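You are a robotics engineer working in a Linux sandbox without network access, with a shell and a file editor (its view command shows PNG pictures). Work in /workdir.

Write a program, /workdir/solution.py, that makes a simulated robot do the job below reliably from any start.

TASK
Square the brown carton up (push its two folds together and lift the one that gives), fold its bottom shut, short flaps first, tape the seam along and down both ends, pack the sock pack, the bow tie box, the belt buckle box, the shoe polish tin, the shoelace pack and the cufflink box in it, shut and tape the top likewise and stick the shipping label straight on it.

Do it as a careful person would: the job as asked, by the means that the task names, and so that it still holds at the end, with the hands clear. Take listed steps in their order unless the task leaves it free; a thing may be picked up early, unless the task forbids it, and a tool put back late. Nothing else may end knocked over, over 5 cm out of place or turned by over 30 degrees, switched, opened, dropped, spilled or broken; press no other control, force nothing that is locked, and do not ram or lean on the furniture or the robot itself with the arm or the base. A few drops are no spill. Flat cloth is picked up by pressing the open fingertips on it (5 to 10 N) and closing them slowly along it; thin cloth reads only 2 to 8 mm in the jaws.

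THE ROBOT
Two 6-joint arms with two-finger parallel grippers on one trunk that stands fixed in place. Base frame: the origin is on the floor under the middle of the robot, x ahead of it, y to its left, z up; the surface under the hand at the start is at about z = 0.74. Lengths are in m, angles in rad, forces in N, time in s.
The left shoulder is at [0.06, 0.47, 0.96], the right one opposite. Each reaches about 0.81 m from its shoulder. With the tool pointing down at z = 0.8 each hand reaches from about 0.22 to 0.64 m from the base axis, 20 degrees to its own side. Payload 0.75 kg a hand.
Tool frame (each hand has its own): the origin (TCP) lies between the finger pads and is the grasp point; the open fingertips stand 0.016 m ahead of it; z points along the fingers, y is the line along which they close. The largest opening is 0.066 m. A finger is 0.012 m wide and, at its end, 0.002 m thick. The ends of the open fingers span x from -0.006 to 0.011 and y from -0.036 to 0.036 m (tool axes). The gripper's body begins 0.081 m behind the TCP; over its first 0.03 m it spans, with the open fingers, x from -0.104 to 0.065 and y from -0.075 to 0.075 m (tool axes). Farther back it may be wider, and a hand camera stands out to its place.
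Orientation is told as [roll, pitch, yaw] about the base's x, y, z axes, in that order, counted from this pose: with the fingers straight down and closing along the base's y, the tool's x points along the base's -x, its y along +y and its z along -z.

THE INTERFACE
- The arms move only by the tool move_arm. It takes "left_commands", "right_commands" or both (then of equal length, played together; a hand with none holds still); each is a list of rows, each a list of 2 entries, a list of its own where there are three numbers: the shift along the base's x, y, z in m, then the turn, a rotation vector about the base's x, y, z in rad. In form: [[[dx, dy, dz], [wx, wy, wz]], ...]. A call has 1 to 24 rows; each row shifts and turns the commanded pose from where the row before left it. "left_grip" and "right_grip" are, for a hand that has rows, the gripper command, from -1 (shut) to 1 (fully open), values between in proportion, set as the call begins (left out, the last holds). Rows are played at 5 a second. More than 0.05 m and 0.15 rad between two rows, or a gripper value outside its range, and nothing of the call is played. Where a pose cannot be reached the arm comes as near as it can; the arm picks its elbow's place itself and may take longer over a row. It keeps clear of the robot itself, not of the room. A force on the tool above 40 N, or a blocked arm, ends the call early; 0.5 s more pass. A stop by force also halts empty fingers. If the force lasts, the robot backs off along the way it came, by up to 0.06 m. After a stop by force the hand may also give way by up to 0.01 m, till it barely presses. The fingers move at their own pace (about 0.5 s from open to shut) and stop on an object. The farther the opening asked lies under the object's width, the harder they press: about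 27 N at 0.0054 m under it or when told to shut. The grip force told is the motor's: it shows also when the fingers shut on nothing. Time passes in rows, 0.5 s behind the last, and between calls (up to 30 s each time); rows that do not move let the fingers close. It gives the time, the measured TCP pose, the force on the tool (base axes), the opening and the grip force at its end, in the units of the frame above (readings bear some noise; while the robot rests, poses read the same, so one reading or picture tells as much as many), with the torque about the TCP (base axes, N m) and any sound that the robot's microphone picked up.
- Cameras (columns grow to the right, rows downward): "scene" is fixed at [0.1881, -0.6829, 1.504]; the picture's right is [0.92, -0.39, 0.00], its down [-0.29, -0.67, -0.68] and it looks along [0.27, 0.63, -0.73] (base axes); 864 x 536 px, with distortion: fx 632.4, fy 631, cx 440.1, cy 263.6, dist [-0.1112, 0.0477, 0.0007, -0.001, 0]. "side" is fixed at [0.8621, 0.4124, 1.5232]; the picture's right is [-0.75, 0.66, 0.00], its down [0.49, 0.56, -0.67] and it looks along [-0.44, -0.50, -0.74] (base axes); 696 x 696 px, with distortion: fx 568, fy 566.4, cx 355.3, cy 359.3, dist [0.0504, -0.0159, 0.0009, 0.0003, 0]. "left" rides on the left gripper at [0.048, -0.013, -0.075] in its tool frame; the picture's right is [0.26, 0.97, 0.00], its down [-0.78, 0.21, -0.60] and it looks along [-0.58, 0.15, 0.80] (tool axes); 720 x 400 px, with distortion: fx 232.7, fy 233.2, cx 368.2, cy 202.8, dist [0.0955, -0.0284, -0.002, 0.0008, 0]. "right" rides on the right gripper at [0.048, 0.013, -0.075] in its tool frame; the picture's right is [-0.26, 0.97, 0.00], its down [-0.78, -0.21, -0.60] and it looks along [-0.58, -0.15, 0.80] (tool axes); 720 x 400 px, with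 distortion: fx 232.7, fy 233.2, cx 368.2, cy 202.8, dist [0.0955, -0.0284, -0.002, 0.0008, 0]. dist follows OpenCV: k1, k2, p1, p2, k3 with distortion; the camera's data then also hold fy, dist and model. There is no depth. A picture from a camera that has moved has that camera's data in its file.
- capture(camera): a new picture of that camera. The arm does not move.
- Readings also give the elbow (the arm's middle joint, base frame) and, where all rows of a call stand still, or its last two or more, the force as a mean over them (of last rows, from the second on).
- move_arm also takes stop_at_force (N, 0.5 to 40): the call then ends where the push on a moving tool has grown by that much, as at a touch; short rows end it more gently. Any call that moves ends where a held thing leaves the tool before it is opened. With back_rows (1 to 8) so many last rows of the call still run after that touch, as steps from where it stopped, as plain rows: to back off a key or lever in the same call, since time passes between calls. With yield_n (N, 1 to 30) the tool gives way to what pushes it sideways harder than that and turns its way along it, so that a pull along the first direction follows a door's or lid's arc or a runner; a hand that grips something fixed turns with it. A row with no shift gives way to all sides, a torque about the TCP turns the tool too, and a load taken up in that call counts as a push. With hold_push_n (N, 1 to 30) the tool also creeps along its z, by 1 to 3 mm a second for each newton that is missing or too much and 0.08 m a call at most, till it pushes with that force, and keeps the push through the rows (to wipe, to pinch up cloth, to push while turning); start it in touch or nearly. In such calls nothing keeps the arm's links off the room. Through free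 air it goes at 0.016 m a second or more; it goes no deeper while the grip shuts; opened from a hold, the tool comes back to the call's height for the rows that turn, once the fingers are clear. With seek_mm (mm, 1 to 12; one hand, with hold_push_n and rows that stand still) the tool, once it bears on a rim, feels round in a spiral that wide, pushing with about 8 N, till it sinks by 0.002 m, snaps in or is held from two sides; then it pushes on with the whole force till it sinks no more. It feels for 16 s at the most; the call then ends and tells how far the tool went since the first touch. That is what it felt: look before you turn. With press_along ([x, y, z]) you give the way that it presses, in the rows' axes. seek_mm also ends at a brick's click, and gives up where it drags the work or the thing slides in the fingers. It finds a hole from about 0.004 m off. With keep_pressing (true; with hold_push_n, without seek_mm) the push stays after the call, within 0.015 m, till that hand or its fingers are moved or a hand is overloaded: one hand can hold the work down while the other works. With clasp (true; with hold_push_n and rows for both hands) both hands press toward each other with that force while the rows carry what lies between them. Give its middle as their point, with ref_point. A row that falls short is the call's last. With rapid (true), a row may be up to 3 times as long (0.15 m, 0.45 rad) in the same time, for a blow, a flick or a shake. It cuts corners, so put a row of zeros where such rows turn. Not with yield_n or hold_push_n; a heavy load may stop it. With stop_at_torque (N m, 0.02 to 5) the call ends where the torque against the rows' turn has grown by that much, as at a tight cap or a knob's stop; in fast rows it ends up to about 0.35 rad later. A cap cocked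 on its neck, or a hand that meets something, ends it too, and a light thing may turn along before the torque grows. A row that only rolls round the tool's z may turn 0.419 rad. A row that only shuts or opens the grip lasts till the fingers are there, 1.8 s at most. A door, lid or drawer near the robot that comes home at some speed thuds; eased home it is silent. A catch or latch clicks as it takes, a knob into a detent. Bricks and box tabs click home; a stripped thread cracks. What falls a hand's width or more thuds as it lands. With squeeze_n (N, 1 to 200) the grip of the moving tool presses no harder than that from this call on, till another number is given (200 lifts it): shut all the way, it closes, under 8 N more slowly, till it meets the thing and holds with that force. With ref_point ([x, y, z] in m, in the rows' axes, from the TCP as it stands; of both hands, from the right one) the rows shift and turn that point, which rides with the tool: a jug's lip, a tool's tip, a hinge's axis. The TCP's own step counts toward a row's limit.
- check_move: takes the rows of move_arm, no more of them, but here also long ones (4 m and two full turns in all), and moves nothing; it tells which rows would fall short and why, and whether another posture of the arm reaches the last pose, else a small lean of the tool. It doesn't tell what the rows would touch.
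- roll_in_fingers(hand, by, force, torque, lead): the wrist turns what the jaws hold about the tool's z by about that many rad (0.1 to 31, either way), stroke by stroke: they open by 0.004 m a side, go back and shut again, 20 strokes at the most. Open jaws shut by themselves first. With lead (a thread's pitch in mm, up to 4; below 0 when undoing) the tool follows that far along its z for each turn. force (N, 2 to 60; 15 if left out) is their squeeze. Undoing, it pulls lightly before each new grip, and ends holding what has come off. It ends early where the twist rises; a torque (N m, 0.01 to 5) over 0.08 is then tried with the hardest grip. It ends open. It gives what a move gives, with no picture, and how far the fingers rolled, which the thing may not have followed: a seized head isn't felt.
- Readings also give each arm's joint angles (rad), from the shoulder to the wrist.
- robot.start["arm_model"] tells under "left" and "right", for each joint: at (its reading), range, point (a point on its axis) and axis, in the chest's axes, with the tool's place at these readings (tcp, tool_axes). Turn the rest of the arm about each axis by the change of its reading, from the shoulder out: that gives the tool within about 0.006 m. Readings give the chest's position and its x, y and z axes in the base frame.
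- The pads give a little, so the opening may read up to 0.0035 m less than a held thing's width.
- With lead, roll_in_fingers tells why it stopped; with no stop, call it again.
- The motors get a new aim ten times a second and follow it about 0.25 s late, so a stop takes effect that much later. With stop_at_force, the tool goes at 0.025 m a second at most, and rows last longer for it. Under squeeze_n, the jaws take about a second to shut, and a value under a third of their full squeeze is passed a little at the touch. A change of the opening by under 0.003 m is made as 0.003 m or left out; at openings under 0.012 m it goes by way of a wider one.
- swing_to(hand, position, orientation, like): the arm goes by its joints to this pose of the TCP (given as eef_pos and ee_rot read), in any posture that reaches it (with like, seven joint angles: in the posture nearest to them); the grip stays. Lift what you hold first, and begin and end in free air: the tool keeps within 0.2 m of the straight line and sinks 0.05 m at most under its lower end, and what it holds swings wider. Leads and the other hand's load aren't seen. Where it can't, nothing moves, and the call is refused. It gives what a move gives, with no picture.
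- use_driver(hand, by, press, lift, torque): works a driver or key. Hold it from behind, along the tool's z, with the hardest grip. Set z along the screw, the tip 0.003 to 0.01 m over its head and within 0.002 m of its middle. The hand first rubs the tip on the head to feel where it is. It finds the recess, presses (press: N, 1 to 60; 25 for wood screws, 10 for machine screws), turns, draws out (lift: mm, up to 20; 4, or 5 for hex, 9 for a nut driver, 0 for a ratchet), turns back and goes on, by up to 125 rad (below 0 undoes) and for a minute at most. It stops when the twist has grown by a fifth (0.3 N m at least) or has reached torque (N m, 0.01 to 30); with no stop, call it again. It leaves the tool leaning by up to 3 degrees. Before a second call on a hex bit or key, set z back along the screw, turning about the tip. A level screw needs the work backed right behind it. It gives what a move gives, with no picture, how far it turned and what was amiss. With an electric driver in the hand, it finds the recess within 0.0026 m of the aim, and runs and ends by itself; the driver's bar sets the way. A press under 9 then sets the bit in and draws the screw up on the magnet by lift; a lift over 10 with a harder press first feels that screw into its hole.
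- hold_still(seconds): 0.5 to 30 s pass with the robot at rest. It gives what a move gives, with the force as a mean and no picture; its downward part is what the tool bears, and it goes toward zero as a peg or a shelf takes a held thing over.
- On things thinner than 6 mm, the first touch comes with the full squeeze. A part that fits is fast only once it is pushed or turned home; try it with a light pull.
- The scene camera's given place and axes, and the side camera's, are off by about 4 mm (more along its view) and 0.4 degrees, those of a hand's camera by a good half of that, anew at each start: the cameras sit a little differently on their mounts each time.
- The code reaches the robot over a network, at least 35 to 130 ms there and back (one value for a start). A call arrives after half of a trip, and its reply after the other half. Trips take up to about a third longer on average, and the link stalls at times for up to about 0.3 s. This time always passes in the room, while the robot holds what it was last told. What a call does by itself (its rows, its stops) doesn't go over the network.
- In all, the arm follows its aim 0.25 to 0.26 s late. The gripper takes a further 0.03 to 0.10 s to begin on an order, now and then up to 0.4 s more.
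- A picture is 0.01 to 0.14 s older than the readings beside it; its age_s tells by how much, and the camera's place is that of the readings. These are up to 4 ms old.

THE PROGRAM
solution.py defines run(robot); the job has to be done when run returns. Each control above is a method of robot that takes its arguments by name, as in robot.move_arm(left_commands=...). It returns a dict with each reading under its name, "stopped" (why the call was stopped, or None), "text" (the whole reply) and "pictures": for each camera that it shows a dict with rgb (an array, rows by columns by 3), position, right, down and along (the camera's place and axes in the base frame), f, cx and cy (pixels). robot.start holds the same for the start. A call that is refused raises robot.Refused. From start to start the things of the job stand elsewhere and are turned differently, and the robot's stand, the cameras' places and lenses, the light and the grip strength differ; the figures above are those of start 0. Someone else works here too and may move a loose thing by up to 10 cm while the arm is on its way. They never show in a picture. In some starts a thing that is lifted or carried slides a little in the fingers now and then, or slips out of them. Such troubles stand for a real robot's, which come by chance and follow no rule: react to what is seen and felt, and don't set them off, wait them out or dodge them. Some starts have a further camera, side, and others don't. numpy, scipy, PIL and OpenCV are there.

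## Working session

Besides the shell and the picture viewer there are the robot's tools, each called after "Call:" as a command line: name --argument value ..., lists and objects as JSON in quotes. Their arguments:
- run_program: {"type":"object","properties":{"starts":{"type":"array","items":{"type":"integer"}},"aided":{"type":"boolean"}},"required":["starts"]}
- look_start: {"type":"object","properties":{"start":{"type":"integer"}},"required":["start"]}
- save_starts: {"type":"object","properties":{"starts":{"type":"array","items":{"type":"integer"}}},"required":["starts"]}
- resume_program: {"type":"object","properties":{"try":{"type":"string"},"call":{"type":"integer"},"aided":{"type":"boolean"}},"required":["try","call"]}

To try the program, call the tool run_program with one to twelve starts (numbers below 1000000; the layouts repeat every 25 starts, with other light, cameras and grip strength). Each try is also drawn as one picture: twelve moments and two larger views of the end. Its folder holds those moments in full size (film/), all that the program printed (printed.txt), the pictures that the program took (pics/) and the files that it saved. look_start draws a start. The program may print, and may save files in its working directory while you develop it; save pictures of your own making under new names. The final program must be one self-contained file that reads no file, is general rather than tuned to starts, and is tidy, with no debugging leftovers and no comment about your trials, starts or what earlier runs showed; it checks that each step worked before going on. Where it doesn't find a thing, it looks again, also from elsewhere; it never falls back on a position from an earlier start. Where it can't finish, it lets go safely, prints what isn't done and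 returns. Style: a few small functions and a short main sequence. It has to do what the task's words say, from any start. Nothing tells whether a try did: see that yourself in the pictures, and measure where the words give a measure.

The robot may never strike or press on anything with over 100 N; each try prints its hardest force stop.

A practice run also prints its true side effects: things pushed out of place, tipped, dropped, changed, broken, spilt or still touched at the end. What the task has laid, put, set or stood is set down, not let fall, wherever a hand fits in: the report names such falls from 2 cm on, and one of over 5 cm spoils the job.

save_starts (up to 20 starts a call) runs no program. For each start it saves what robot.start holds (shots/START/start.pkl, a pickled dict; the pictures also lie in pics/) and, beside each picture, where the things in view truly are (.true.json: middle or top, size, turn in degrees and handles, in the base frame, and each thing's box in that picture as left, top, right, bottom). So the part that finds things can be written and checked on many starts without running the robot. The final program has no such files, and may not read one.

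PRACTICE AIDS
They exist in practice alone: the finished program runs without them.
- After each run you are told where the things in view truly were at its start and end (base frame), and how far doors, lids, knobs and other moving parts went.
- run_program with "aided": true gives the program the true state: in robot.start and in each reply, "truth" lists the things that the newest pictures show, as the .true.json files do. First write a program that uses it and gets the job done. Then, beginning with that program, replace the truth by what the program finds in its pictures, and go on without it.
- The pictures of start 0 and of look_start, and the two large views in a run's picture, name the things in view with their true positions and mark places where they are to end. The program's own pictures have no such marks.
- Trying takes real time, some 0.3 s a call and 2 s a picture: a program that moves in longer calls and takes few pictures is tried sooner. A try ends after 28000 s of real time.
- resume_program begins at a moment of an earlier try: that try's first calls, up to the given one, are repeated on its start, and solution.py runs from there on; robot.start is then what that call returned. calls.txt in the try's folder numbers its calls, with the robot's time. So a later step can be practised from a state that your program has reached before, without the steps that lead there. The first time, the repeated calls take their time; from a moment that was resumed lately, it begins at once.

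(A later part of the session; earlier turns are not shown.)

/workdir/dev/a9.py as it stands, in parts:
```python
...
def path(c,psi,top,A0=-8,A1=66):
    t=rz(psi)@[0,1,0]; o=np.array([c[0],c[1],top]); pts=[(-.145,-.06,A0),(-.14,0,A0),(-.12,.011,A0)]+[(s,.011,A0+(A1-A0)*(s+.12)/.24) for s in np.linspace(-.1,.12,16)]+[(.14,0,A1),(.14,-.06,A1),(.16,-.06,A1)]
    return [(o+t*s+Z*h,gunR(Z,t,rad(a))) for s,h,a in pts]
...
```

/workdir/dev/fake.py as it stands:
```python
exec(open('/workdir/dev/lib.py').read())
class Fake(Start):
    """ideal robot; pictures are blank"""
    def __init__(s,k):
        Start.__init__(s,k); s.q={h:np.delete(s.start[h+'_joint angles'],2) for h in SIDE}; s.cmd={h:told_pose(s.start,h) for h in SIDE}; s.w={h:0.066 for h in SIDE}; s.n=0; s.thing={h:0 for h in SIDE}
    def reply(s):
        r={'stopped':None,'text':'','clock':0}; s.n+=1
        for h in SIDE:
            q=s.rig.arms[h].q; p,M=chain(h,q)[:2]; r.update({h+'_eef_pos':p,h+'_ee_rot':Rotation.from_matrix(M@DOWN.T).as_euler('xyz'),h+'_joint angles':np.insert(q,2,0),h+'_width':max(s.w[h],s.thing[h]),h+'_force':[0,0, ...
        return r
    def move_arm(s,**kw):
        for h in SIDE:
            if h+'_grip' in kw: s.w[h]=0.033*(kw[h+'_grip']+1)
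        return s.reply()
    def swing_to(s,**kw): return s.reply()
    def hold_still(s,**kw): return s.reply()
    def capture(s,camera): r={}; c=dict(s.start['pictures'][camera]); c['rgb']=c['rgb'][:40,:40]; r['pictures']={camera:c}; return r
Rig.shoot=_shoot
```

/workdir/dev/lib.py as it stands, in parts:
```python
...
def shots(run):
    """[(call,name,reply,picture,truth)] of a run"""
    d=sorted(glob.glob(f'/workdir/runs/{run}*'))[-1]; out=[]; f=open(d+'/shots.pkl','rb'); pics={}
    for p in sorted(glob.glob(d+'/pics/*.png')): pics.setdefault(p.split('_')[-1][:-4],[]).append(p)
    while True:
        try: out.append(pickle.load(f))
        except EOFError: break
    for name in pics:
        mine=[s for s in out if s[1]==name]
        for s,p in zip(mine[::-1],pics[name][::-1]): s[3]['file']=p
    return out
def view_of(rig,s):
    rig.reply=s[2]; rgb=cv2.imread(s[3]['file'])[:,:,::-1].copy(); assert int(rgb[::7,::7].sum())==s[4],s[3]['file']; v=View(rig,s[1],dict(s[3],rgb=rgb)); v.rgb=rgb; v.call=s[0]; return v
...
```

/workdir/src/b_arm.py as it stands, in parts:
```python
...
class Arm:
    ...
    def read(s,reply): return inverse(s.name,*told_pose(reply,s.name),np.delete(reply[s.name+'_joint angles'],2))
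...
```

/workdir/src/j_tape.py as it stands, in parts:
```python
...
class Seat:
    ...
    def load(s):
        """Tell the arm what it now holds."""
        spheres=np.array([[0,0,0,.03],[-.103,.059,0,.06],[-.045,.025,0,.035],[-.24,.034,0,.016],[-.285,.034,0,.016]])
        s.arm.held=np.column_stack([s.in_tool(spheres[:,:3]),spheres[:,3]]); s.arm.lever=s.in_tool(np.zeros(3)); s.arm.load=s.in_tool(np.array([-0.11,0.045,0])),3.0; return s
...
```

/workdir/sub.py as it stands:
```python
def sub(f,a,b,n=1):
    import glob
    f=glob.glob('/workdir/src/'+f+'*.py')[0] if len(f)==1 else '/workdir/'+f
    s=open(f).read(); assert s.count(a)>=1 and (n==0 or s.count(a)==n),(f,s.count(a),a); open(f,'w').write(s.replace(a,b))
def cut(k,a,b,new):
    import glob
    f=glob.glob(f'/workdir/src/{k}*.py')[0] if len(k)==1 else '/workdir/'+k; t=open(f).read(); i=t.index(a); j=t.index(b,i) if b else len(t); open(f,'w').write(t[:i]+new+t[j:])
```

```bash
cd /workdir; ./mk 99 075 9; python3 dev/dry2.py 0 24 2>&1 | tail; cat dev/dry2.py | head -70
```

```text
0 ok {'aside': 4, 'slidel': 1} 777 10s
24 ok {'aside': 2, 'slidel': 1} 748 9s
"""whole job with an ideal robot and perfect sight on the layouts given"""
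exec(open('/workdir/dev/fake.py').read())
import warnings
THINGS=pickle.load(open('/workdir/dev/guns.pkl','rb'))
def setup(k):
    robot=Fake(k); job=Job(robot); robot.rig=job.rig; T=truth0(k); c=T['brown carton']; h=rad(c['yaw']+90); job.box=Carton([*(np.array(c['centre'])-rz(h)@Y*0.085)[:2],h]); job.box.corner=FLAT
    job.gun,job.label,job.goods=Gun(),Label(),shopping_list(); o,yaw=THINGS[k][:2]; job.gun.place=np.r_[(np.array(o)-rz(yaw)@Gun.roller)[:2],yaw]
    t=T['shipping label']; job.label.place=np.r_[t['centre'][:2],rad(t['yaw']+90)]
    for g in job.goods: t=T[g.name]; g.place=np.r_[t['centre'][:2],rad(t['yaw'])]
    sail=min((t['centre'] for f in glob.glob(f'shots/{k}/pics/*.true.json') for t in json.load(open(f))['things'] if t['name']=='small sail'),key=lambda c:c[1],default=(0.355,max(g.place[1] for g in job.goods)+0.13)); o=np.array([sail[0]-.355,sail[1]-.381,0]); job.edge=0.235+o[0]
    job.clutter=[block(np.array(a)+o,np.array(b)+o) for a,b in [([.32,.35,.74],[.39,.52,.81]),([.475,.34,.74],[.505,.49,.83]),([.45,.58,.74],[.58,1,.85]),([.29,.61,.74],[.39,1,.78])]]
    return robot,job
class Blank:
    def __init__(s,name): s.name=name
def ideal(robot,job):
    global measure_seat,holding,slide,tape_gaps,label_skew
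    tape_gaps=lambda *a:0; label_skew=lambda job:0
    Rig.shoot=lambda s,name:Blank(name); Carton.find=lambda s,*a:1; Thing.find=lambda s,*a:True; measure_seat=lambda rig:Seat(rig.right,(0.15,-0.005,0)).load(); holding=lambda *a:True
    def width(s,arm):
        f=sys._getframe(1); names=[f.f_code.co_name,f.f_back.f_code.co_name]
        if 'lay_tape' in names: robot.pry=getattr(robot,'pry',0)+0.00006; return 0.02+robot.pry
        return 0.02 if 'take_gun' in names else 0.002
    Rig.width=width
    def slide2(rig,arm,start,goal,solids):
        ok=slide0(rig,arm,start,goal,solids); drag=sys._getframe(1).f_code.co_name=='make_room'; ok and NOTES.append('drag' if drag else 'slide'+arm.name[0])
        if ok and drag:
            b=job.box; c=spot(b.place,0.011); e=start-c; other=c-e; u=unit(goal-other); b.place=np.r_[(goal-u*0.135)[:2]-(goal-start)[:2]/2,wrap(np.arctan2(-u[0],u[1]),np.pi)]
        return ok
    slide=slide2
slide0=slide; NOTES=[]; fp0=free_place
def free_place(*a): NOTES.append('aside'); return fp0(*a)
if __name__=='__main__':
    last=int(os.environ.get('LAST',99))
    for k in map(int,sys.argv[1:] or range(25)):
        robot,job=setup(k); ideal(robot,job); NOTES.clear(); t=time.time(); out='ok'; job.park()
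        for n,(name,step) in list(enumerate(STEPS))[1:last+1]:
            try: step(job)
            except Trouble as e: out=f'{n} {name}: {e} @'+'>'.join(f.name for f in traceback.extract_tb(e.__traceback__)[1:5]); break
        if out!='ok': cv2.imwrite(f'/tmp/off/plan{k}.png',plan_view(job,[area(BENCH,[-0.11,-0.145],[0.11,0.145])]))
        print(k,out,{n:NOTES.count(n) for n in set(NOTES)},robot.n,f'{time.time()-t:.0f}s',flush=True)
```

Call:
resume_program --try "075_start0" --call 694 --aided true

```text
start 0: the program ran to its end; ended at 2221 s after 451 calls; force stops 0; side effects: tape gun on the floor; picture: runs/076_start0/film.png
truly, at the start (base frame, m): brown carton middle [0.48, -0.085, 0.742], turned -90.0 degrees; sock pack middle [0.342, 0.129, 0.759], turned -67.0 degrees; brown carton inside top [0.433, -0.085, 0.828], turned -90.0 degrees; bow tie box middle [0.44, 0.12, 0.753], turned -92.0 degrees; belt buckle box middle [0.43, 0.212, 0.752], turned -29.0 degrees; shoe polish tin middle [0.523, 0.225, 0.751], turned -90.0 degrees; shoelace pack middle [0.51, 0.088, 0.75], turned 89.0 degrees; cufflink box middle [0.63, 0.07, 0.755], turned 119.0 degrees; shipping label middle [0.64, 0.175, 0.815], turned -90.0 degrees; brown carton front bottom flap middle [0.384, -0.085, 0.742], turned to 0.0 degrees (shut 90.0, open 0.0); brown carton left bottom flap middle [0.388, -0.05, 0.749], turned to 0.0 degrees (shut 90.0, open 0.0); small sail middle [0.405, 0.332, 0.779], turned -90.0 degrees; brown carton back bottom flap middle [0.384, -0.255, 0.752], turned to 0.0 degrees (shut 90.0, open 0.0); brown carton left wall middle [0.48, -0.05, 0.749], turned to 2.0 degrees (shut 90.0, open 0.0); brown carton right bottom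 flap middle [0.388, -0.29, 0.745], turned to -0.0 degrees (shut 90.0, open 0.0); small sail middle [0.405, 0.387, 0.779], turned -90.0 degrees
truly, at the end (base frame, m): brown carton middle [0.468, 0.005, 0.795], turned -62.0 degrees; sock pack middle [0.426, -0.01, 0.765], turned 117.0 degrees; brown carton inside top [0.391, -0.036, 0.748], turned -62.0 degrees; bow tie box middle [0.35, -0.056, 0.771], turned -59.0 degrees; belt buckle box middle [0.439, -0.015, 0.795], turned -65.0 degrees; shoe polish tin middle [0.443, -0.009, 0.818], turned 167.0 degrees; shoelace pack middle [0.372, -0.043, 0.762], turned 124.0 degrees; cufflink box middle [0.381, -0.022, 0.804], turned 30.0 degrees; shipping label middle [0.64, 0.175, 0.815], turned -90.0 degrees; lifeboat middle [0.355, 0.715, 0.748], turned -100.0 degrees; ship cabin middle [0.37, 0.865, 0.759], turned -82.0 degrees; model cannon middle [0.356, 0.582, 0.751], turned -115.0 degrees; large sail middle [0.405, 0.982, 0.784], turned -90.0 degrees
truly, parts that move: brown carton front bottom flap turns from 90 (shut) to 0 (open) degrees: 0 at the start, -38.2 to 90.7 on the way, 90 at the end; brown carton left bottom flap turns from 90 (shut) to 0 (open) degrees: 0 at the start, 0 to 160 on the way, 89.8 at the end; brown carton back bottom flap turns from 90 (shut) to 0 (open) degrees: 0 at the start, -42.8 to 90.6 on the way, 90 at the end; brown carton left wall turns from 90 (shut) to 0 (open) degrees: 2 at the start, 2 to 93.2 on the way, 90.1 at the end; brown carton right bottom flap turns from 90 (shut) to 0 (open) degrees: -0 at the start, -0 to 163.5 on the way, 89.7 at the end; brown carton back wall turns from 90 (shut) to 0 (open) degrees: 178 at the start, 45 to 178 on the way, 89.9 at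 the end; brown carton right wall turns from 90 (shut) to 0 (open) degrees: 2 at the start, 2 to 135 on the way, 90.1 at the end; brown carton back top flap turns from 90 (shut) to 0 (open) degrees: 0 at the start, -37.6 to 90.6 on the way, 90.5 at the end
FAILED 11 tape the top Trouble('the tape gun is lost')
```

```bash
cd /workdir; ./ls2 076
```

```text
runs/076_start0
## STEP 9 pack the goods at call 694 0s
## 848 box 153274 U .79 2s [ .383 -.072] 55.7 c90 [-14 3 -17 1] ERR [-3 5 1] .7 | wall 90 bot 90 90 90 90 top -19 1 -16 0
## STEP 10 fold the top shut at call 848 103s
## 892 box 133009 U .82 2s [ .383 -.073] 55.4 c88 [-14 94 -19 96] ERR [-1 2 1] .4 | wall 90 bot 90 90 90 90 top -19 97 -16 96
## 927 box 116572 U .88 2s [ .384 -.073] 55.3 c88 [44 94 52 96] ERR [-1 3 1] .3 | wall 90 bot 90 . 90 . top 52 96 42 96
## STEP 11 tape the top at call 927 161s
## 944 box 69135 U .86 1s [ .382 -.072] 55.6 c89 [87 94 87 96] ERR [-4 5 1] .6 | wall 90 bot . 90 90 . top 82 96 78 96
## 949 tape gun True .39 .4s [ .526 -.472 .127] ERR [-9 6] 1
## 957 seat [ .251 -.002 -.002] .56
 !! 967 ['heard: snap, rip']
 !! 986 ['heard: snap, thud', 'stopped in row 4 (right hand): the held thing left the tool; the commanded pose is now the measured one']
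## 1028 tape gun False .00 .2s [ .52 -.475 .115] ERR [ 34 -355] 60
## 1033 tape gun False .00 .3s [ .52 -.475 .115] ERR [ 34 -355] 60
## 1037 tape gun False .00 .5s [ .52 -.475 .115] ERR [ 34 -355] 60
## 1041 tape gun False .00 .6s [ .52 -.475 .115] ERR [ 34 -355] 60
## 1045 tape gun False .00 .6s [ .52 -.475 .115] ERR [ 34 -355] 60
## 1049 tape gun False .00 1.2s [ .52 -.475 .115] ERR [ 34 -355] 60
## 1054 tape gun False .00 1.8s [ .52 -.475 .115] ERR [ 34 -355] 60
## 1059 tape gun False .00 2.0s [ .52 -.475 .115] ERR [ 34 -355] 60
## TROUBLE 1063 Trouble('the tape gun is lost') do>tape>put_gun>look_for
## 1080 box 123383 U .84 2s [ .362 -.07 ] 46.9 c90 [50 79 54 96] ERR [-3 5 1] .9 | wall 90 bot . 90 90 90 top 54 96 47 95
## 1097 box 71104 U .92 1s [ .362 -.07 ] 47.4 c89 [87 83 90 96] ERR [-3 3 1] 1.4 | wall 90 bot 90 90 90 90 top 91 96 91 95
## 1101 tape gun False .00 .2s [ .52 -.475 .115] ERR [ 34 -355] 60
## 1106 tape gun False .00 .3s [ .52 -.475 .115] ERR [ 34 -355] 60
## 1110 tape gun False .00 .5s [ .52 -.475 .115] ERR [ 34 -355] 60
## 1114 tape gun False .00 .6s [ .52 -.475 .115] ERR [ 34 -355] 60
## 1118 tape gun False .00 .8s [ .52 -.475 .115] ERR [ 34 -355] 60
## 1122 tape gun False .00 1.3s [ .52 -.475 .115] ERR [ 34 -355] 60
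## 1127 tape gun False .00 1.7s [ .52 -.475 .115] ERR [ 34 -355] 60
## 1132 tape gun False .00 1.8s [ .52 -.475 .115] ERR [ 34 -355] 60
## FAILED 11 tape the top Trouble('the tape gun is lost') 
## TROUBLE 1139 Trouble('the tape gun is lost') run>do>tape>take_gun>look_for
 File "solution.py", line 1068, in do
 File "solution.py", line 1003, in tape
 File "solution.py", line 936, in take_gun
 File "solution.py", line 551, in look_for
```

View /workdir/runs/076_start0/film.png

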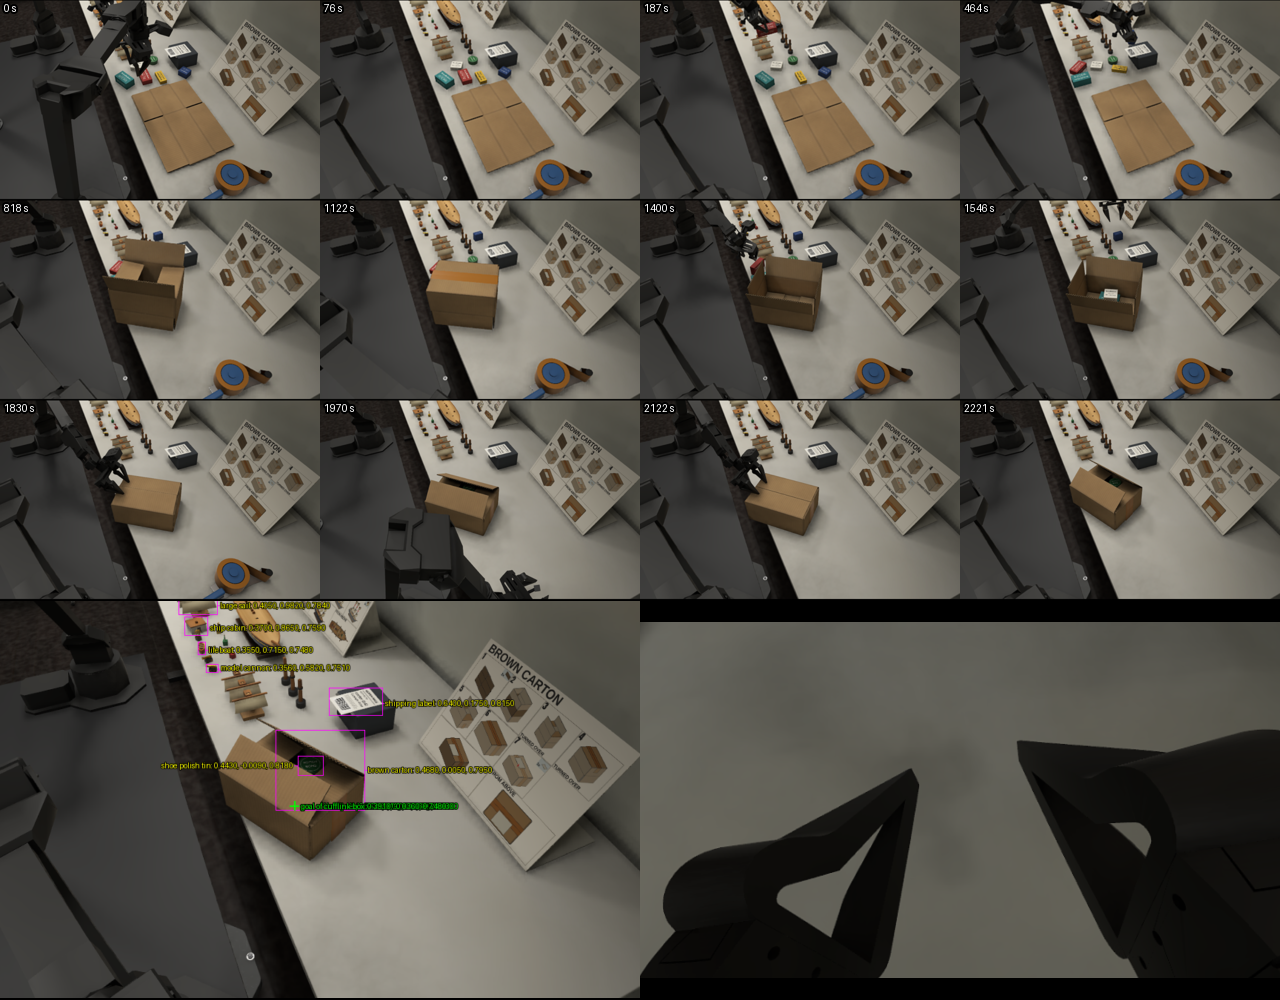

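```bash
cd /workdir; ./rows 076 927 990; echo; ./rows 075 448 545 | grep -v capture
```

```text
927 capture scene
## 927 box 116572 U .88 2s [.384 -.073] 55.3 c88 [44 94 52 96] ERR [-1 3 1] .3 | ([.436, -.006, .795], -35.0, 90) wall 90 bot 90 . 90 . top 52 96 42 9
## STEP 11 tape the top at call 927 161s
928 m l at [.128 .755 1.027] err [-7 -4 -3] w .066 F [-1.6, .2, -.5]
929 m l at [.443 .134 .969] err [134 156 26] w .066 F [-5.9, 7.1, -1.6]
930 m l at [.303 -.02 .943] err [-6 1 1] w .066 F [-2.9, 7.1, 2.0]
931 m l at [.303 -.019 .923] err [-7 2 0] w .066 F [-.3, -.3, 3.9]
932 m l at [.303 -.02 .894] err [-7 2 -13] push [-0. -0. -7.] w .066 F [-.8, -.2, 6.9]
933 m l at [.305 -.02 .885] err [-5 1 -7] push [-0. -0. -8.5] w .066 F [-.2, -1.9, 9.5]
934 m l at [.307 -.024 .88] err [-2 -2 3] push [-0. -0. -10.] w .066 F [-1.0, -4.6, 14.3]
935 m l at [.307 -.026 .876] err [-3 -4 9] push [-0. -0. -14.] w .066 F [-3.1, -3.6, 22.2]
936 m l at [.306 -.025 .876] err [-4 -3 0] push [-0. -0. -14.] w .066 F [-2.2, -5.3, 14.1]
937 m r at [.284 -.244 1.022] err [88 -69 -9] w .0 F [-2.7, -6.4, -3.6]
938 m r at [.197 -.178 1.028] err [0 -3 -3] w .0 F [-.1, -6.5, -3.4]
939 capture right
940 m r at [.343 -.287 1.023] err [-2 1 -3] w .0 F [-6.9, -2.0, -3.2]
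941 capture right
942 m r at [.21 -.724 1.022] err [62 26 -6] w .0 F [2.6, -6.1, 4.1]
943 m r at [.146 -.748 1.026] err [-2 2 -2] w .0 F [1.4, -6.6, 2.8]
944 capture scene
## 944 box 69135 U .86 1s [.382 -.072] 55.6 c89 [87 94 87 96] ERR [-4 5 1] .6 | ([.436, -.006, .795], -35.0, 90) wall 90 bot . 90 90 . top 82 96 78 96
945 m r at [.144 -.748 1.025] err [-4 3 -3] w .0529 F [2.2, -2.7, 1.0]
946 m r at [.447 -.519 .85] err [2 -11 24] w .0529 F [1.7, -1.3, 2.8]
947 m r at [.443 -.506 .824] err [-2 2 -2] w .0529 F [1.4, -1.8, 3.4]
948 capture right
949 capture scene
## 949 tape gun True .39 .4s [.526 -.472 .127] ERR [-9 6] 1
950 m r at [.445 -.507 .765] err [0 0 -1] w .0529 F [-5.4, -.1, 4.1]
951 m r at [.445 -.508 .764] err [0 0 -2] w .0217 F [-7.4, .2, 3.9]
952 m r at [.442 -.507 .846] err [-2 1 0] w .0217 F [7.5, -.9, -12.2]
953 m r at [.545 -.319 1.034] err [-7 -50 -95] w .0217 F [1.7, -.1, -1.6]
954 m r at [.549 -.271 1.125] err [-3 -2 -4] w .0217 F [1.1, .6, -9.0]
955 m r at [.554 -.19 1.061] err [-6 1 -1] w .0217 F [-12.6, -5.4, -7.6]
956 capture scene
957 capture left
## 957 seat [.251 -.002 -.002] .56
958 m r at [.559 -.191 1.016] err [-3 -3 1] w .0217 F [-15.0, -5.6, -8.1]
959 m r at [.56 -.188 .978] err [-1 0 1] w .0217 F [1.2, .3, .2]
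960 m r at [.553 -.182 .973] err [0 1 -4] w .0217 F [16.1, 6.3, -3.8]
961 m l at [.306 -.022 .874] err [-3 -1 -2] push [1.7 -1.1 -14.] w .066 F [-5.1, 2.1, 14.8]
962 m r at [.55 -.181 .976] err [0 0 -1] w .0217 F [15.5, 5.6, -4.4]
963 m r at [.547 -.179 .976] err [0 0 -1] w .0217 F [15.3, 5.4, -5.2]
964 m r at [.545 -.179 .977] err [2 -3 0] push [-1.1 .8 0.] w .0217 F [15.8, 4.3, -4.3]
965 m r at [.542 -.178 .977] err [2 -3 0] push [-2.2 1.5 0.] w .0217 F [16.9, 4.5, -5.0]
966 m r at [.538 -.174 .977] err [1 -2 0] push [-3.3 2.3 0.] w .0222 F [15.9, 1.9, -4.0]
 rip
967 m r at [.536 -.171 .987] err [-1 1 -1] push [-3.3 2.3 0.] w .0223 F [4.4, -3.1, -1.9]
 !! 967 ['heard: snap, rip']
968 m r at [.535 -.171 .998] err [-1 1 -1] push [-3.3 2.3 0.] w .0225 F [4.7, -2.8, -11.6]
969 m r at [.535 -.171 1.009] err [0 0 -1] push [-3.3 2.3 0.] w .0225 F [4.3, -3.4, -1.4]
 rip
970 m r at [.534 -.171 1.021] err [0 -1 0] push [-3.3 2.3 0.] w .0225 F [4.6, -3.0, -12.1]
971 m r at [.534 -.17 1.032] err [1 -1 0] push [-3.3 2.3 0.] w .0226 F [4.3, -2.7, -1.7]
 rip
972 m r at [.53 -.168 1.046] err [-2 1 3] push [-1.1 .8 0.] w .0226 F [2.0, -1.5, -8.2]
973 m r at [.531 -.169 1.055] err [-1 -1 1] w .0223 F [-.4, -1.9, -1.7]
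974 m r at [.53 -.171 1.052] err [2 -5 -2] w .0223 F [16.2, 6.5, -.9]
975 m r at [.529 -.171 1.051] err [2 -6 -3] w .0223 F [11.9, 3.0, -4.2]
976 m r at [.53 -.174 1.039] err [3 -9 -7] push [-0. -0. -6.] w .0222 F [1.1, 2.4, -.6]
977 m r at [.53 -.175 1.033] err [3 -10 -5] push [-0. -0. -6.] w .0222 F [8.0, .2, -.3]
978 m r at [.521 -.167 1.015] err [13 -14 -18] push [-0. -0. -6.] w .0232 F [18.8, 1.9, -3.2]
 rip
979 m r at [.502 -.153 1.021] err [11 -13 -8] push [-0. -0. -6.] w .0256 F [17.5, .9, -4.6]
980 m r at [.484 -.142 1.025] err [12 -14 -5] push [-0. -0. -6.] w .0281 F [22.7, 1.2, -5.9]
981 m r at [.465 -.133 1.027] err [10 -17 -4] push [-0. -0. -6.] w .0324 F [19.6, -2.9, -6.3]
982 m r at [.448 -.118 1.031] err [11 -14 0] push [-0. -0. -6.] w .037 F [18.5, -2.2, -6.2]
983 m r at [.436 -.109 1.033] err [17 -18 1] push [-0. -0. -6.] w .0394 F [21.9, -1.6, -1.5]
984 m r at [.419 -.096 1.035] err [16 -16 3] push [-0. -0. -6.] w .0439 F [19.2, -3.7, -3.2]
985 m r at [.406 -.085 1.035] err [17 -15 2] push [-0. -0. -6.] w .0475 F [17.7, -1.7, .7]
## 985 roll_up True 0s
986 m l at [.304 -.021 .925] err [-6 1 -1] w .066 F [-.1, 1.9, -1.2]
 !! 986 ['heard: snap, thud', 'stopped in row 4 (right hand): the held thing left the tool; the commanded pose is now the measured one']
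987 s l at [.347 .017 .933] err [1 4 0] w .066 F [3.4, -8.7, -3.4]
988 m l at [.308 .72 1.025] err [173 -40 -4] w .066 F [6.2, 3.9, 1.3]
989 m l at [.134 .755 1.028] err [-1 -4 -1] w .066 F [2.5, 5.6, 1.6]
990 m r at [.336 -.038 1.031] err [-28 16 -4] push [-0. -0. -5.] w .0 F [5.9, 7.6, 1.5]

## 448 box 143081 U .73 2s [.382 -.077] 57.1 c89 [53 94 49 93] ERR [-2 4 0] .1 | ([.335, -.153, .879], -33.0, 90) wall 90 bot 52 95 51 97 top 2 . . .
## STEP 5 tape the bottom at call 448 359s
449 m l at [.131 .754 1.027] err [-4 -5 -3] w .066 F [2.3, 1.1, 1.5]
450 m l at [.442 .127 1.036] err [136 154 11] w .066 F [-6.2, 8.5, -1.3]
451 m l at [.303 -.028 1.028] err [-3 0 3] w .066 F [-3.0, 1.7, -2.0]
452 m l at [.302 -.028 1.005] err [-4 0 0] w .066 F [.7, -1.9, 3.8]
453 m l at [.303 -.027 .978] err [-3 0 -12] push [-0. -0. -7.] w .066 F [.4, -1.4, 6.3]
454 m l at [.303 -.027 .969] err [-3 1 -6] push [-0. -0. -8.5] w .066 F [-.8, -1.2, 8.7]
455 m l at [.304 -.027 .957] err [-1 1 -3] push [-0. -0. -10.] w .0653 F [-.5, -1.5, 11.2]
456 m l at [.304 -.028 .95] err [-2 0 -1] push [-0. -0. -14.] w .065 F [-3.5, .6, 17.9]
457 m l at [.304 -.028 .95] err [-2 0 0] push [-0. -0. -14.] w .065 F [-3.0, -.7, 16.6]
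458 m r at [.298 -.259 1.065] err [104 -81 -24] w .0 F [-3.0, -6.3, -4.8]
459 m r at [.198 -.179 1.085] err [4 -1 -4] w .0 F [.2, -6.2, -5.0]
461 m r at [.343 -.291 1.08] err [1 1 -3] w .0 F [-6.9, -1.5, -5.4]
463 m r at [.181 -.737 1.029] err [33 13 1] w .0 F [2.6, -5.7, 3.6]
464 m r at [.148 -.747 1.027] err [0 4 0] w .0 F [.9, -5.2, 3.6]
## 465 box 88770 U .77 1s [.38 -.076] 58.6 c90 [88 94 91 93] ERR [0 5 0] 1.6 | ([.335, -.154, .879], -33.0, 90) wall 90 bot 91 95 90 97 top 2 -0 0 .
466 m r at [.147 -.746 1.027] err [-1 4 0] w .0526 F [1.7, -3.1, 1.2]
467 m r at [.445 -.52 .849] err [2 -9 23] w .0526 F [1.9, -2.2, 2.1]
468 m r at [.44 -.508 .824] err [-2 2 -2] w .0526 F [1.8, -1.5, 3.3]
## 470 tape gun True .40 .4s [.52 -.475 .115] ERR [-9 6] 2
471 m r at [.437 -.509 .766] err [-1 1 0] w .0526 F [-6.5, -.3, 4.4]
472 m r at [.437 -.508 .765] err [-1 1 -1] w .0217 F [-5.8, 1.1, 1.6]
473 m r at [.437 -.509 .845] err [-2 1 -1] w .0217 F [7.4, -.4, -12.3]
474 m r at [.539 -.348 1.12] err [22 -22 -123] w .0217 F [.9, .3, -1.1]
475 m r at [.515 -.326 1.241] err [-1 0 -2] w .0217 F [-.1, .1, -9.5]
476 m r at [.558 -.182 1.143] err [-6 2 -2] w .0217 F [-14.6, -5.0, -12.3]
## 478 seat [.178 -.006 .001] .45
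479 m r at [.562 -.187 1.1] err [-2 -2 -1] w .0217 F [-15.4, -6.3, -1.4]
480 m r at [.565 -.186 1.063] err [1 0 0] w .0217 F [13.9, 4.6, .0]
481 m r at [.556 -.181 1.06] err [1 -1 -3] w .0217 F [16.9, 5.7, -.4]
482 m l at [.304 -.028 .949] err [-1 0 0] push [1.7 -1. -14.] w .0653 F [-5.8, 6.4, 16.1]
483 m r at [.552 -.177 1.062] err [0 1 -1] w .0217 F [16.9, 5.8, -2.0]
484 m r at [.55 -.177 1.063] err [1 -1 0] w .0217 F [17.6, 5.0, -.7]
485 m r at [.547 -.177 1.063] err [2 -3 0] push [-1.1 .7 0.] w .0217 F [18.0, 4.2, -.9]
486 m r at [.543 -.174 1.063] err [1 -2 0] push [-2.3 1.4 0.] w .0219 F [17.7, 3.9, -1.6]
487 m r at [.538 -.169 1.062] err [-1 0 -1] push [-3.4 2.1 0.] w .0223 F [18.8, 2.8, -1.3]
488 m r at [.536 -.167 1.076] err [-2 2 2] push [-3.4 2.1 0.] w .0226 F [1.0, -5.5, -9.7]
 rip
489 m r at [.536 -.167 1.086] err [-2 2 1] push [-3.4 2.1 0.] w .0226 F [2.0, -4.4, -1.9]
490 m r at [.536 -.168 1.096] err [-1 1 0] push [-3.4 2.1 0.] w .0226 F [1.1, -3.9, -1.4]
 rip
491 m r at [.535 -.168 1.106] err [-1 0 -1] push [-3.4 2.1 0.] w .0226 F [1.2, -4.6, -9.8]
492 m r at [.534 -.168 1.117] err [-1 0 -1] push [-3.4 2.1 0.] w .0226 F [-5.9, -7.0, -11.4]
 rip
493 m r at [.534 -.169 1.128] err [-1 -1 -1] push [-1.1 .7 0.] w .0228 F [-12.1, -7.0, -1.8]
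494 m r at [.534 -.168 1.136] err [0 -1 -4] w .0221 F [-11.2, -6.6, -9.8]
495 m r at [.528 -.164 1.137] err [-1 0 -3] w .0217 F [17.4, 6.9, 3.4]
496 m r at [.527 -.163 1.138] err [-2 1 -2] w .0217 F [7.8, 4.3, -4.0]
497 m r at [.527 -.166 1.136] err [-1 -2 3] push [-0. -0. -6.] w .0217 F [11.6, 4.1, 1.1]
 rip
498 m r at [.523 -.166 1.135] err [-4 -2 0] push [-0. -0. -6.] w .0217 F [-1.4, -4.1, -3.9]
499 m r at [.512 -.153 1.134] err [3 -1 -2] push [-0. -0. -6.] w .0217 F [11.3, 2.9, 1.9]
 rip
500 m r at [.491 -.141 1.136] err [1 -1 0] push [-0. -0. -6.] w .0217 F [9.6, 2.6, 1.3]
 rip
501 m r at [.472 -.13 1.137] err [0 -1 0] push [-0. -0. -6.] w .0217 F [9.4, 3.6, 1.7]
 rip
502 m r at [.453 -.118 1.139] err [0 -1 0] push [-0. -0. -6.] w .0217 F [8.9, 3.8, 1.3]
 rip
503 m r at [.435 -.106 1.14] err [1 0 0] push [-0. -0. -6.] w .0217 F [7.7, 4.2, 11.4]
 rip
504 m r at [.417 -.095 1.14] err [0 1 0] push [-0. -0. -6.] w .0217 F [5.1, 3.1, 8.0]
 rip
505 m r at [.401 -.086 1.141] err [1 0 0] push [-0. -0. -6.] w .0217 F [7.0, 4.6, 1.6]
506 m r at [.385 -.076 1.141] err [0 0 0] push [-0. -0. -6.] w .0217 F [6.7, 4.2, 11.7]
 rip
## 506 roll_up True 0s
507 m l at [.303 -.027 1.] err [-3 1 1] w .066 F [-.1, -.4, -4.4]
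508 m l at [.296 -.019 1.052] err [-2 -1 1] w .066 F [-1.4, -.3, -5.4]
509 m l at [.274 .68 1.043] err [53 -24 12] w .066 F [3.2, 1.5, 2.2]
510 m l at [.218 .702 1.032] err [-3 -2 1] w .066 F [4.6, 2.8, 2.3]
511 m l at [.133 .756 1.026] err [-1 -4 -3] w .066 F [.0, -3.3, -2.7]
512 m r at [.359 -.061 1.143] err [-1 0 1] push [-0. -0. -5.] w .0217 F [6.2, 5.7, 1.3]
 rip
513 m r at [.316 -.03 1.144] err [3 2 0] push [-0. -0. -5.] w .0217 F [-.8, -6.8, 2.6]
514 m r at [.268 -.003 1.133] err [1 1 -2] push [-0. -0. -5.] w .0217 F [.6, -9.1, .8]
 rip
515 m r at [.222 .023 1.115] err [-1 1 -3] push [-0. -0. -5.] w .0219 F [1.1, -8.5, 1.1]
 rip
516 m r at [.184 .045 1.087] err [1 -2 -5] push [-0. -0. -5.] w .0221 F [2.7, -11.7, .0]
517 m r at [.146 .068 1.054] err [-3 -1 -5] push [-0. -0. -5.] w .0223 F [3.7, -13.7, -.3]
518 m l at [.132 .757 1.027] err [-3 -2 -2] w .0 F [-1.7, -3.5, -1.7]
519 m l at [.534 .498 1.054] err [132 529 63] w .0 F [-8.8, -1.4, -4.6]
520 m l at [.391 -.031 .993] err [-10 -1 2] w .0 F [-8.5, 9.8, -2.3]
521 m l at [.392 -.033 .972] err [-10 -3 1] w .0 F [.7, -2.2, 4.8]
522 m l at [.4 -.032 .956] err [-2 -1 1] w .0 F [1.0, -2.0, 3.3]
523 m l at [.406 -.029 .949] err [4 2 -2] push [-0. -0. -9.] w .0 F [5.2, -3.6, 17.3]
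 rip
524 m l at [.406 -.029 .949] err [4 2 0] push [-0. -0. -9.] w .0 F [1.0, -.2, 15.9]
525 m r at [.143 .071 1.054] err [3 -2 0] push [-0. -0. -3.] w .0223 F [4.4, -14.8, -2.4]
526 m r at [.127 .08 1.056] err [-5 1 4] w .0216 F [3.8, -13.9, -5.4]
527 m r at [.126 .082 1.041] err [-1 0 2] w .0217 F [2.6, -7.1, -2.1]
528 m l at [.406 -.029 .949] err [4 2 0] push [-3.4 2.1 -9.] w .0 F [8.1, -5.9, 16.2]
529 m r at [.136 .075 1.037] err [4 -4 -3] push [5.1 -3.1 -0.] w .0229 F [-9.2, 19.3, -4.4]
 rip
530 m r at [.137 .075 1.032] err [0 0 -6] push [5.1 -3.1 -0.] w .0229 F [-1.9, 19.3, -4.7]
531 m r at [.139 .074 1.029] err [1 -1 4] push [5.1 -3.1 -0.] w .0231 F [-6.1, 5.5, -.7]
 rip
532 m r at [.139 .074 1.017] err [1 -1 5] push [5.1 -3.1 -0.] w .0232 F [-7.2, 5.1, .7]
533 m r at [.139 .074 1.] err [1 -1 1] push [5.1 -3.1 -0.] w .0232 F [-6.9, 4.6, .5]
534 m r at [.139 .075 .985] err [0 0 -1] push [5.1 -3.1 -0.] w .0232 F [-7.2, 5.0, .5]
## 534 roll_down True 1s
535 m l at [.406 -.029 .949] err [4 2 0] push [0. 0. -9.] w .0 F [-2.2, 3.0, 12.4]
536 m r at [.107 .091 .998] err [-1 -3 1] w .0231 F [4.6, -16.0, -2.9]
537 m r at [.041 .002 1.016] err [-1 -3 -1] w .0231 F [-5.7, 12.5, -6.9]
 !! 537 ['heard: snap']
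538 m l at [.398 -.03 1.002] err [-4 0 3] w .0 F [1.8, -.7, -4.7]
539 m l at [.487 .587 1.067] err [353 -173 37] w .0 F [9.3, 2.9, 3.4]
540 m l at [.131 .757 1.03] err [-4 -3 0] w .0 F [2.5, 4.2, 3.6]
541 m r at [.108 -.064 1.023] err [2 -1 -1] w .0226 F [.4, -.2, -9.6]
542 m r at [.114 -.106 .987] err [1 -4 -1] w .0217 F [4.5, 1.8, -4.6]
543 m r at [.56 -.394 1.051] err [-2 -1 -3] w .0217 F [11.6, .0, -5.2]
544 m r at [.445 -.431 .881] err [-3 0 -3] w .0217 F [2.8, 1.5, .3]
545 m r at [.436 -.507 .854] err [-3 2 -2] w .0217 F [1.8, .1, 1.4]
```

```bash
cd /workdir; cat dev/look.py | head -30; COLS=3 W=620 python3 dev/look.py 076 11 927 939 941 944 956 957
```

```text
"""look.py RUN STEP calls... : pictures of a run with the job's things (from checkpoint STEP) drawn in"""
exec(open('/workdir/dev/lib.py').read())
run,step=sys.argv[1:3]; job=restore(run,step); S={s[0]:s for s in shots(run)}; ims=[]
for c in sys.argv[3:]:
    a,*b=map(int,c.split('-'))
    for n in range(a,(b or [a])[0]+1):
        if n in S:
            v=view_of(job.rig,S[n]); im=sketch(v,[corners(b) for b in job.around()[len(job.clutter):]] if os.environ.get('DRAW') else []); cv2.putText(im,str(n),(5,25),0,0.8,(0,255,255),2); ims.append(cv2.resize(im,(720,400)))
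montage(ims,int(os.environ.get('COLS',3)),int(os.environ.get('W',520)))Traceback (most recent call last):
  File "/workdir/dev/look.py", line 8, in <module>
    v=view_of(job.rig,S[n]); im=sketch(v,[corners(b) for b in job.around()[len(job.clutter):]] if os.environ.get('DRAW') else []); cv2.putText(im,str(n),(5,25),0,0.8,(0,255,255),2); ims.append(cv2.resize(im,(720,400)))
  File "<string>", line 25, in view_of
AssertionError: /workdir/runs/076_start0/pics/791_scene.png
```

View /workdir/v/m.png

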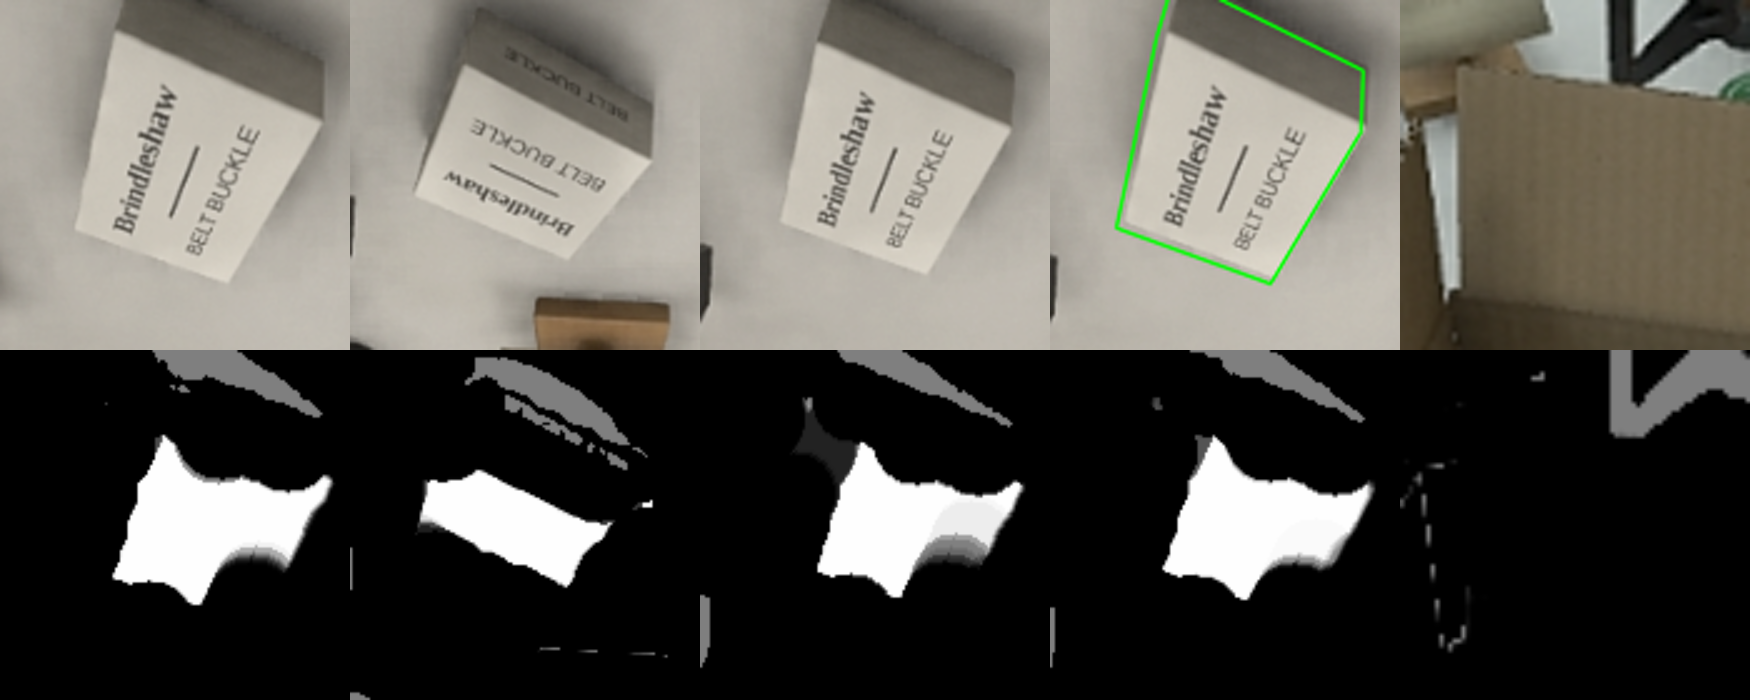

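```bash
cd /workdir; ls runs/076_start0/pics | wc -l; ls runs/076_start0/pics | tail -5; ls runs/076_start0/pics | head -5; python3 - <<'EOF'
exec(open('/workdir/sub.py').read())
cut('dev/lib.py',"    for name in pics:","    return out\ndef view_of","""    cache=d+'/sums.pkl'
    if os.path.exists(cache): sums=pickle.load(open(cache,'rb'))
    else:
        sums={(n,int(cv2.imread(p)[::7,::7].sum())):p for n in pics for p in pics[n]}; pickle.dump(sums,open(cache,'wb'))
    for s in out: s[3]['file']=sums.get((s[1],s[4]))
    out=[s for s in out if s[3]['file']]
""")
EOF
COLS=3 W=620 python3 dev/look.py 076 11 927 939 941 944 956 957
```

```text
174
983_right.png
985_right.json
985_right.png
988_scene.json
988_scene.png
1000_right.json
1000_right.png
1002_right.json
1002_right.png
1005_scene.json
```

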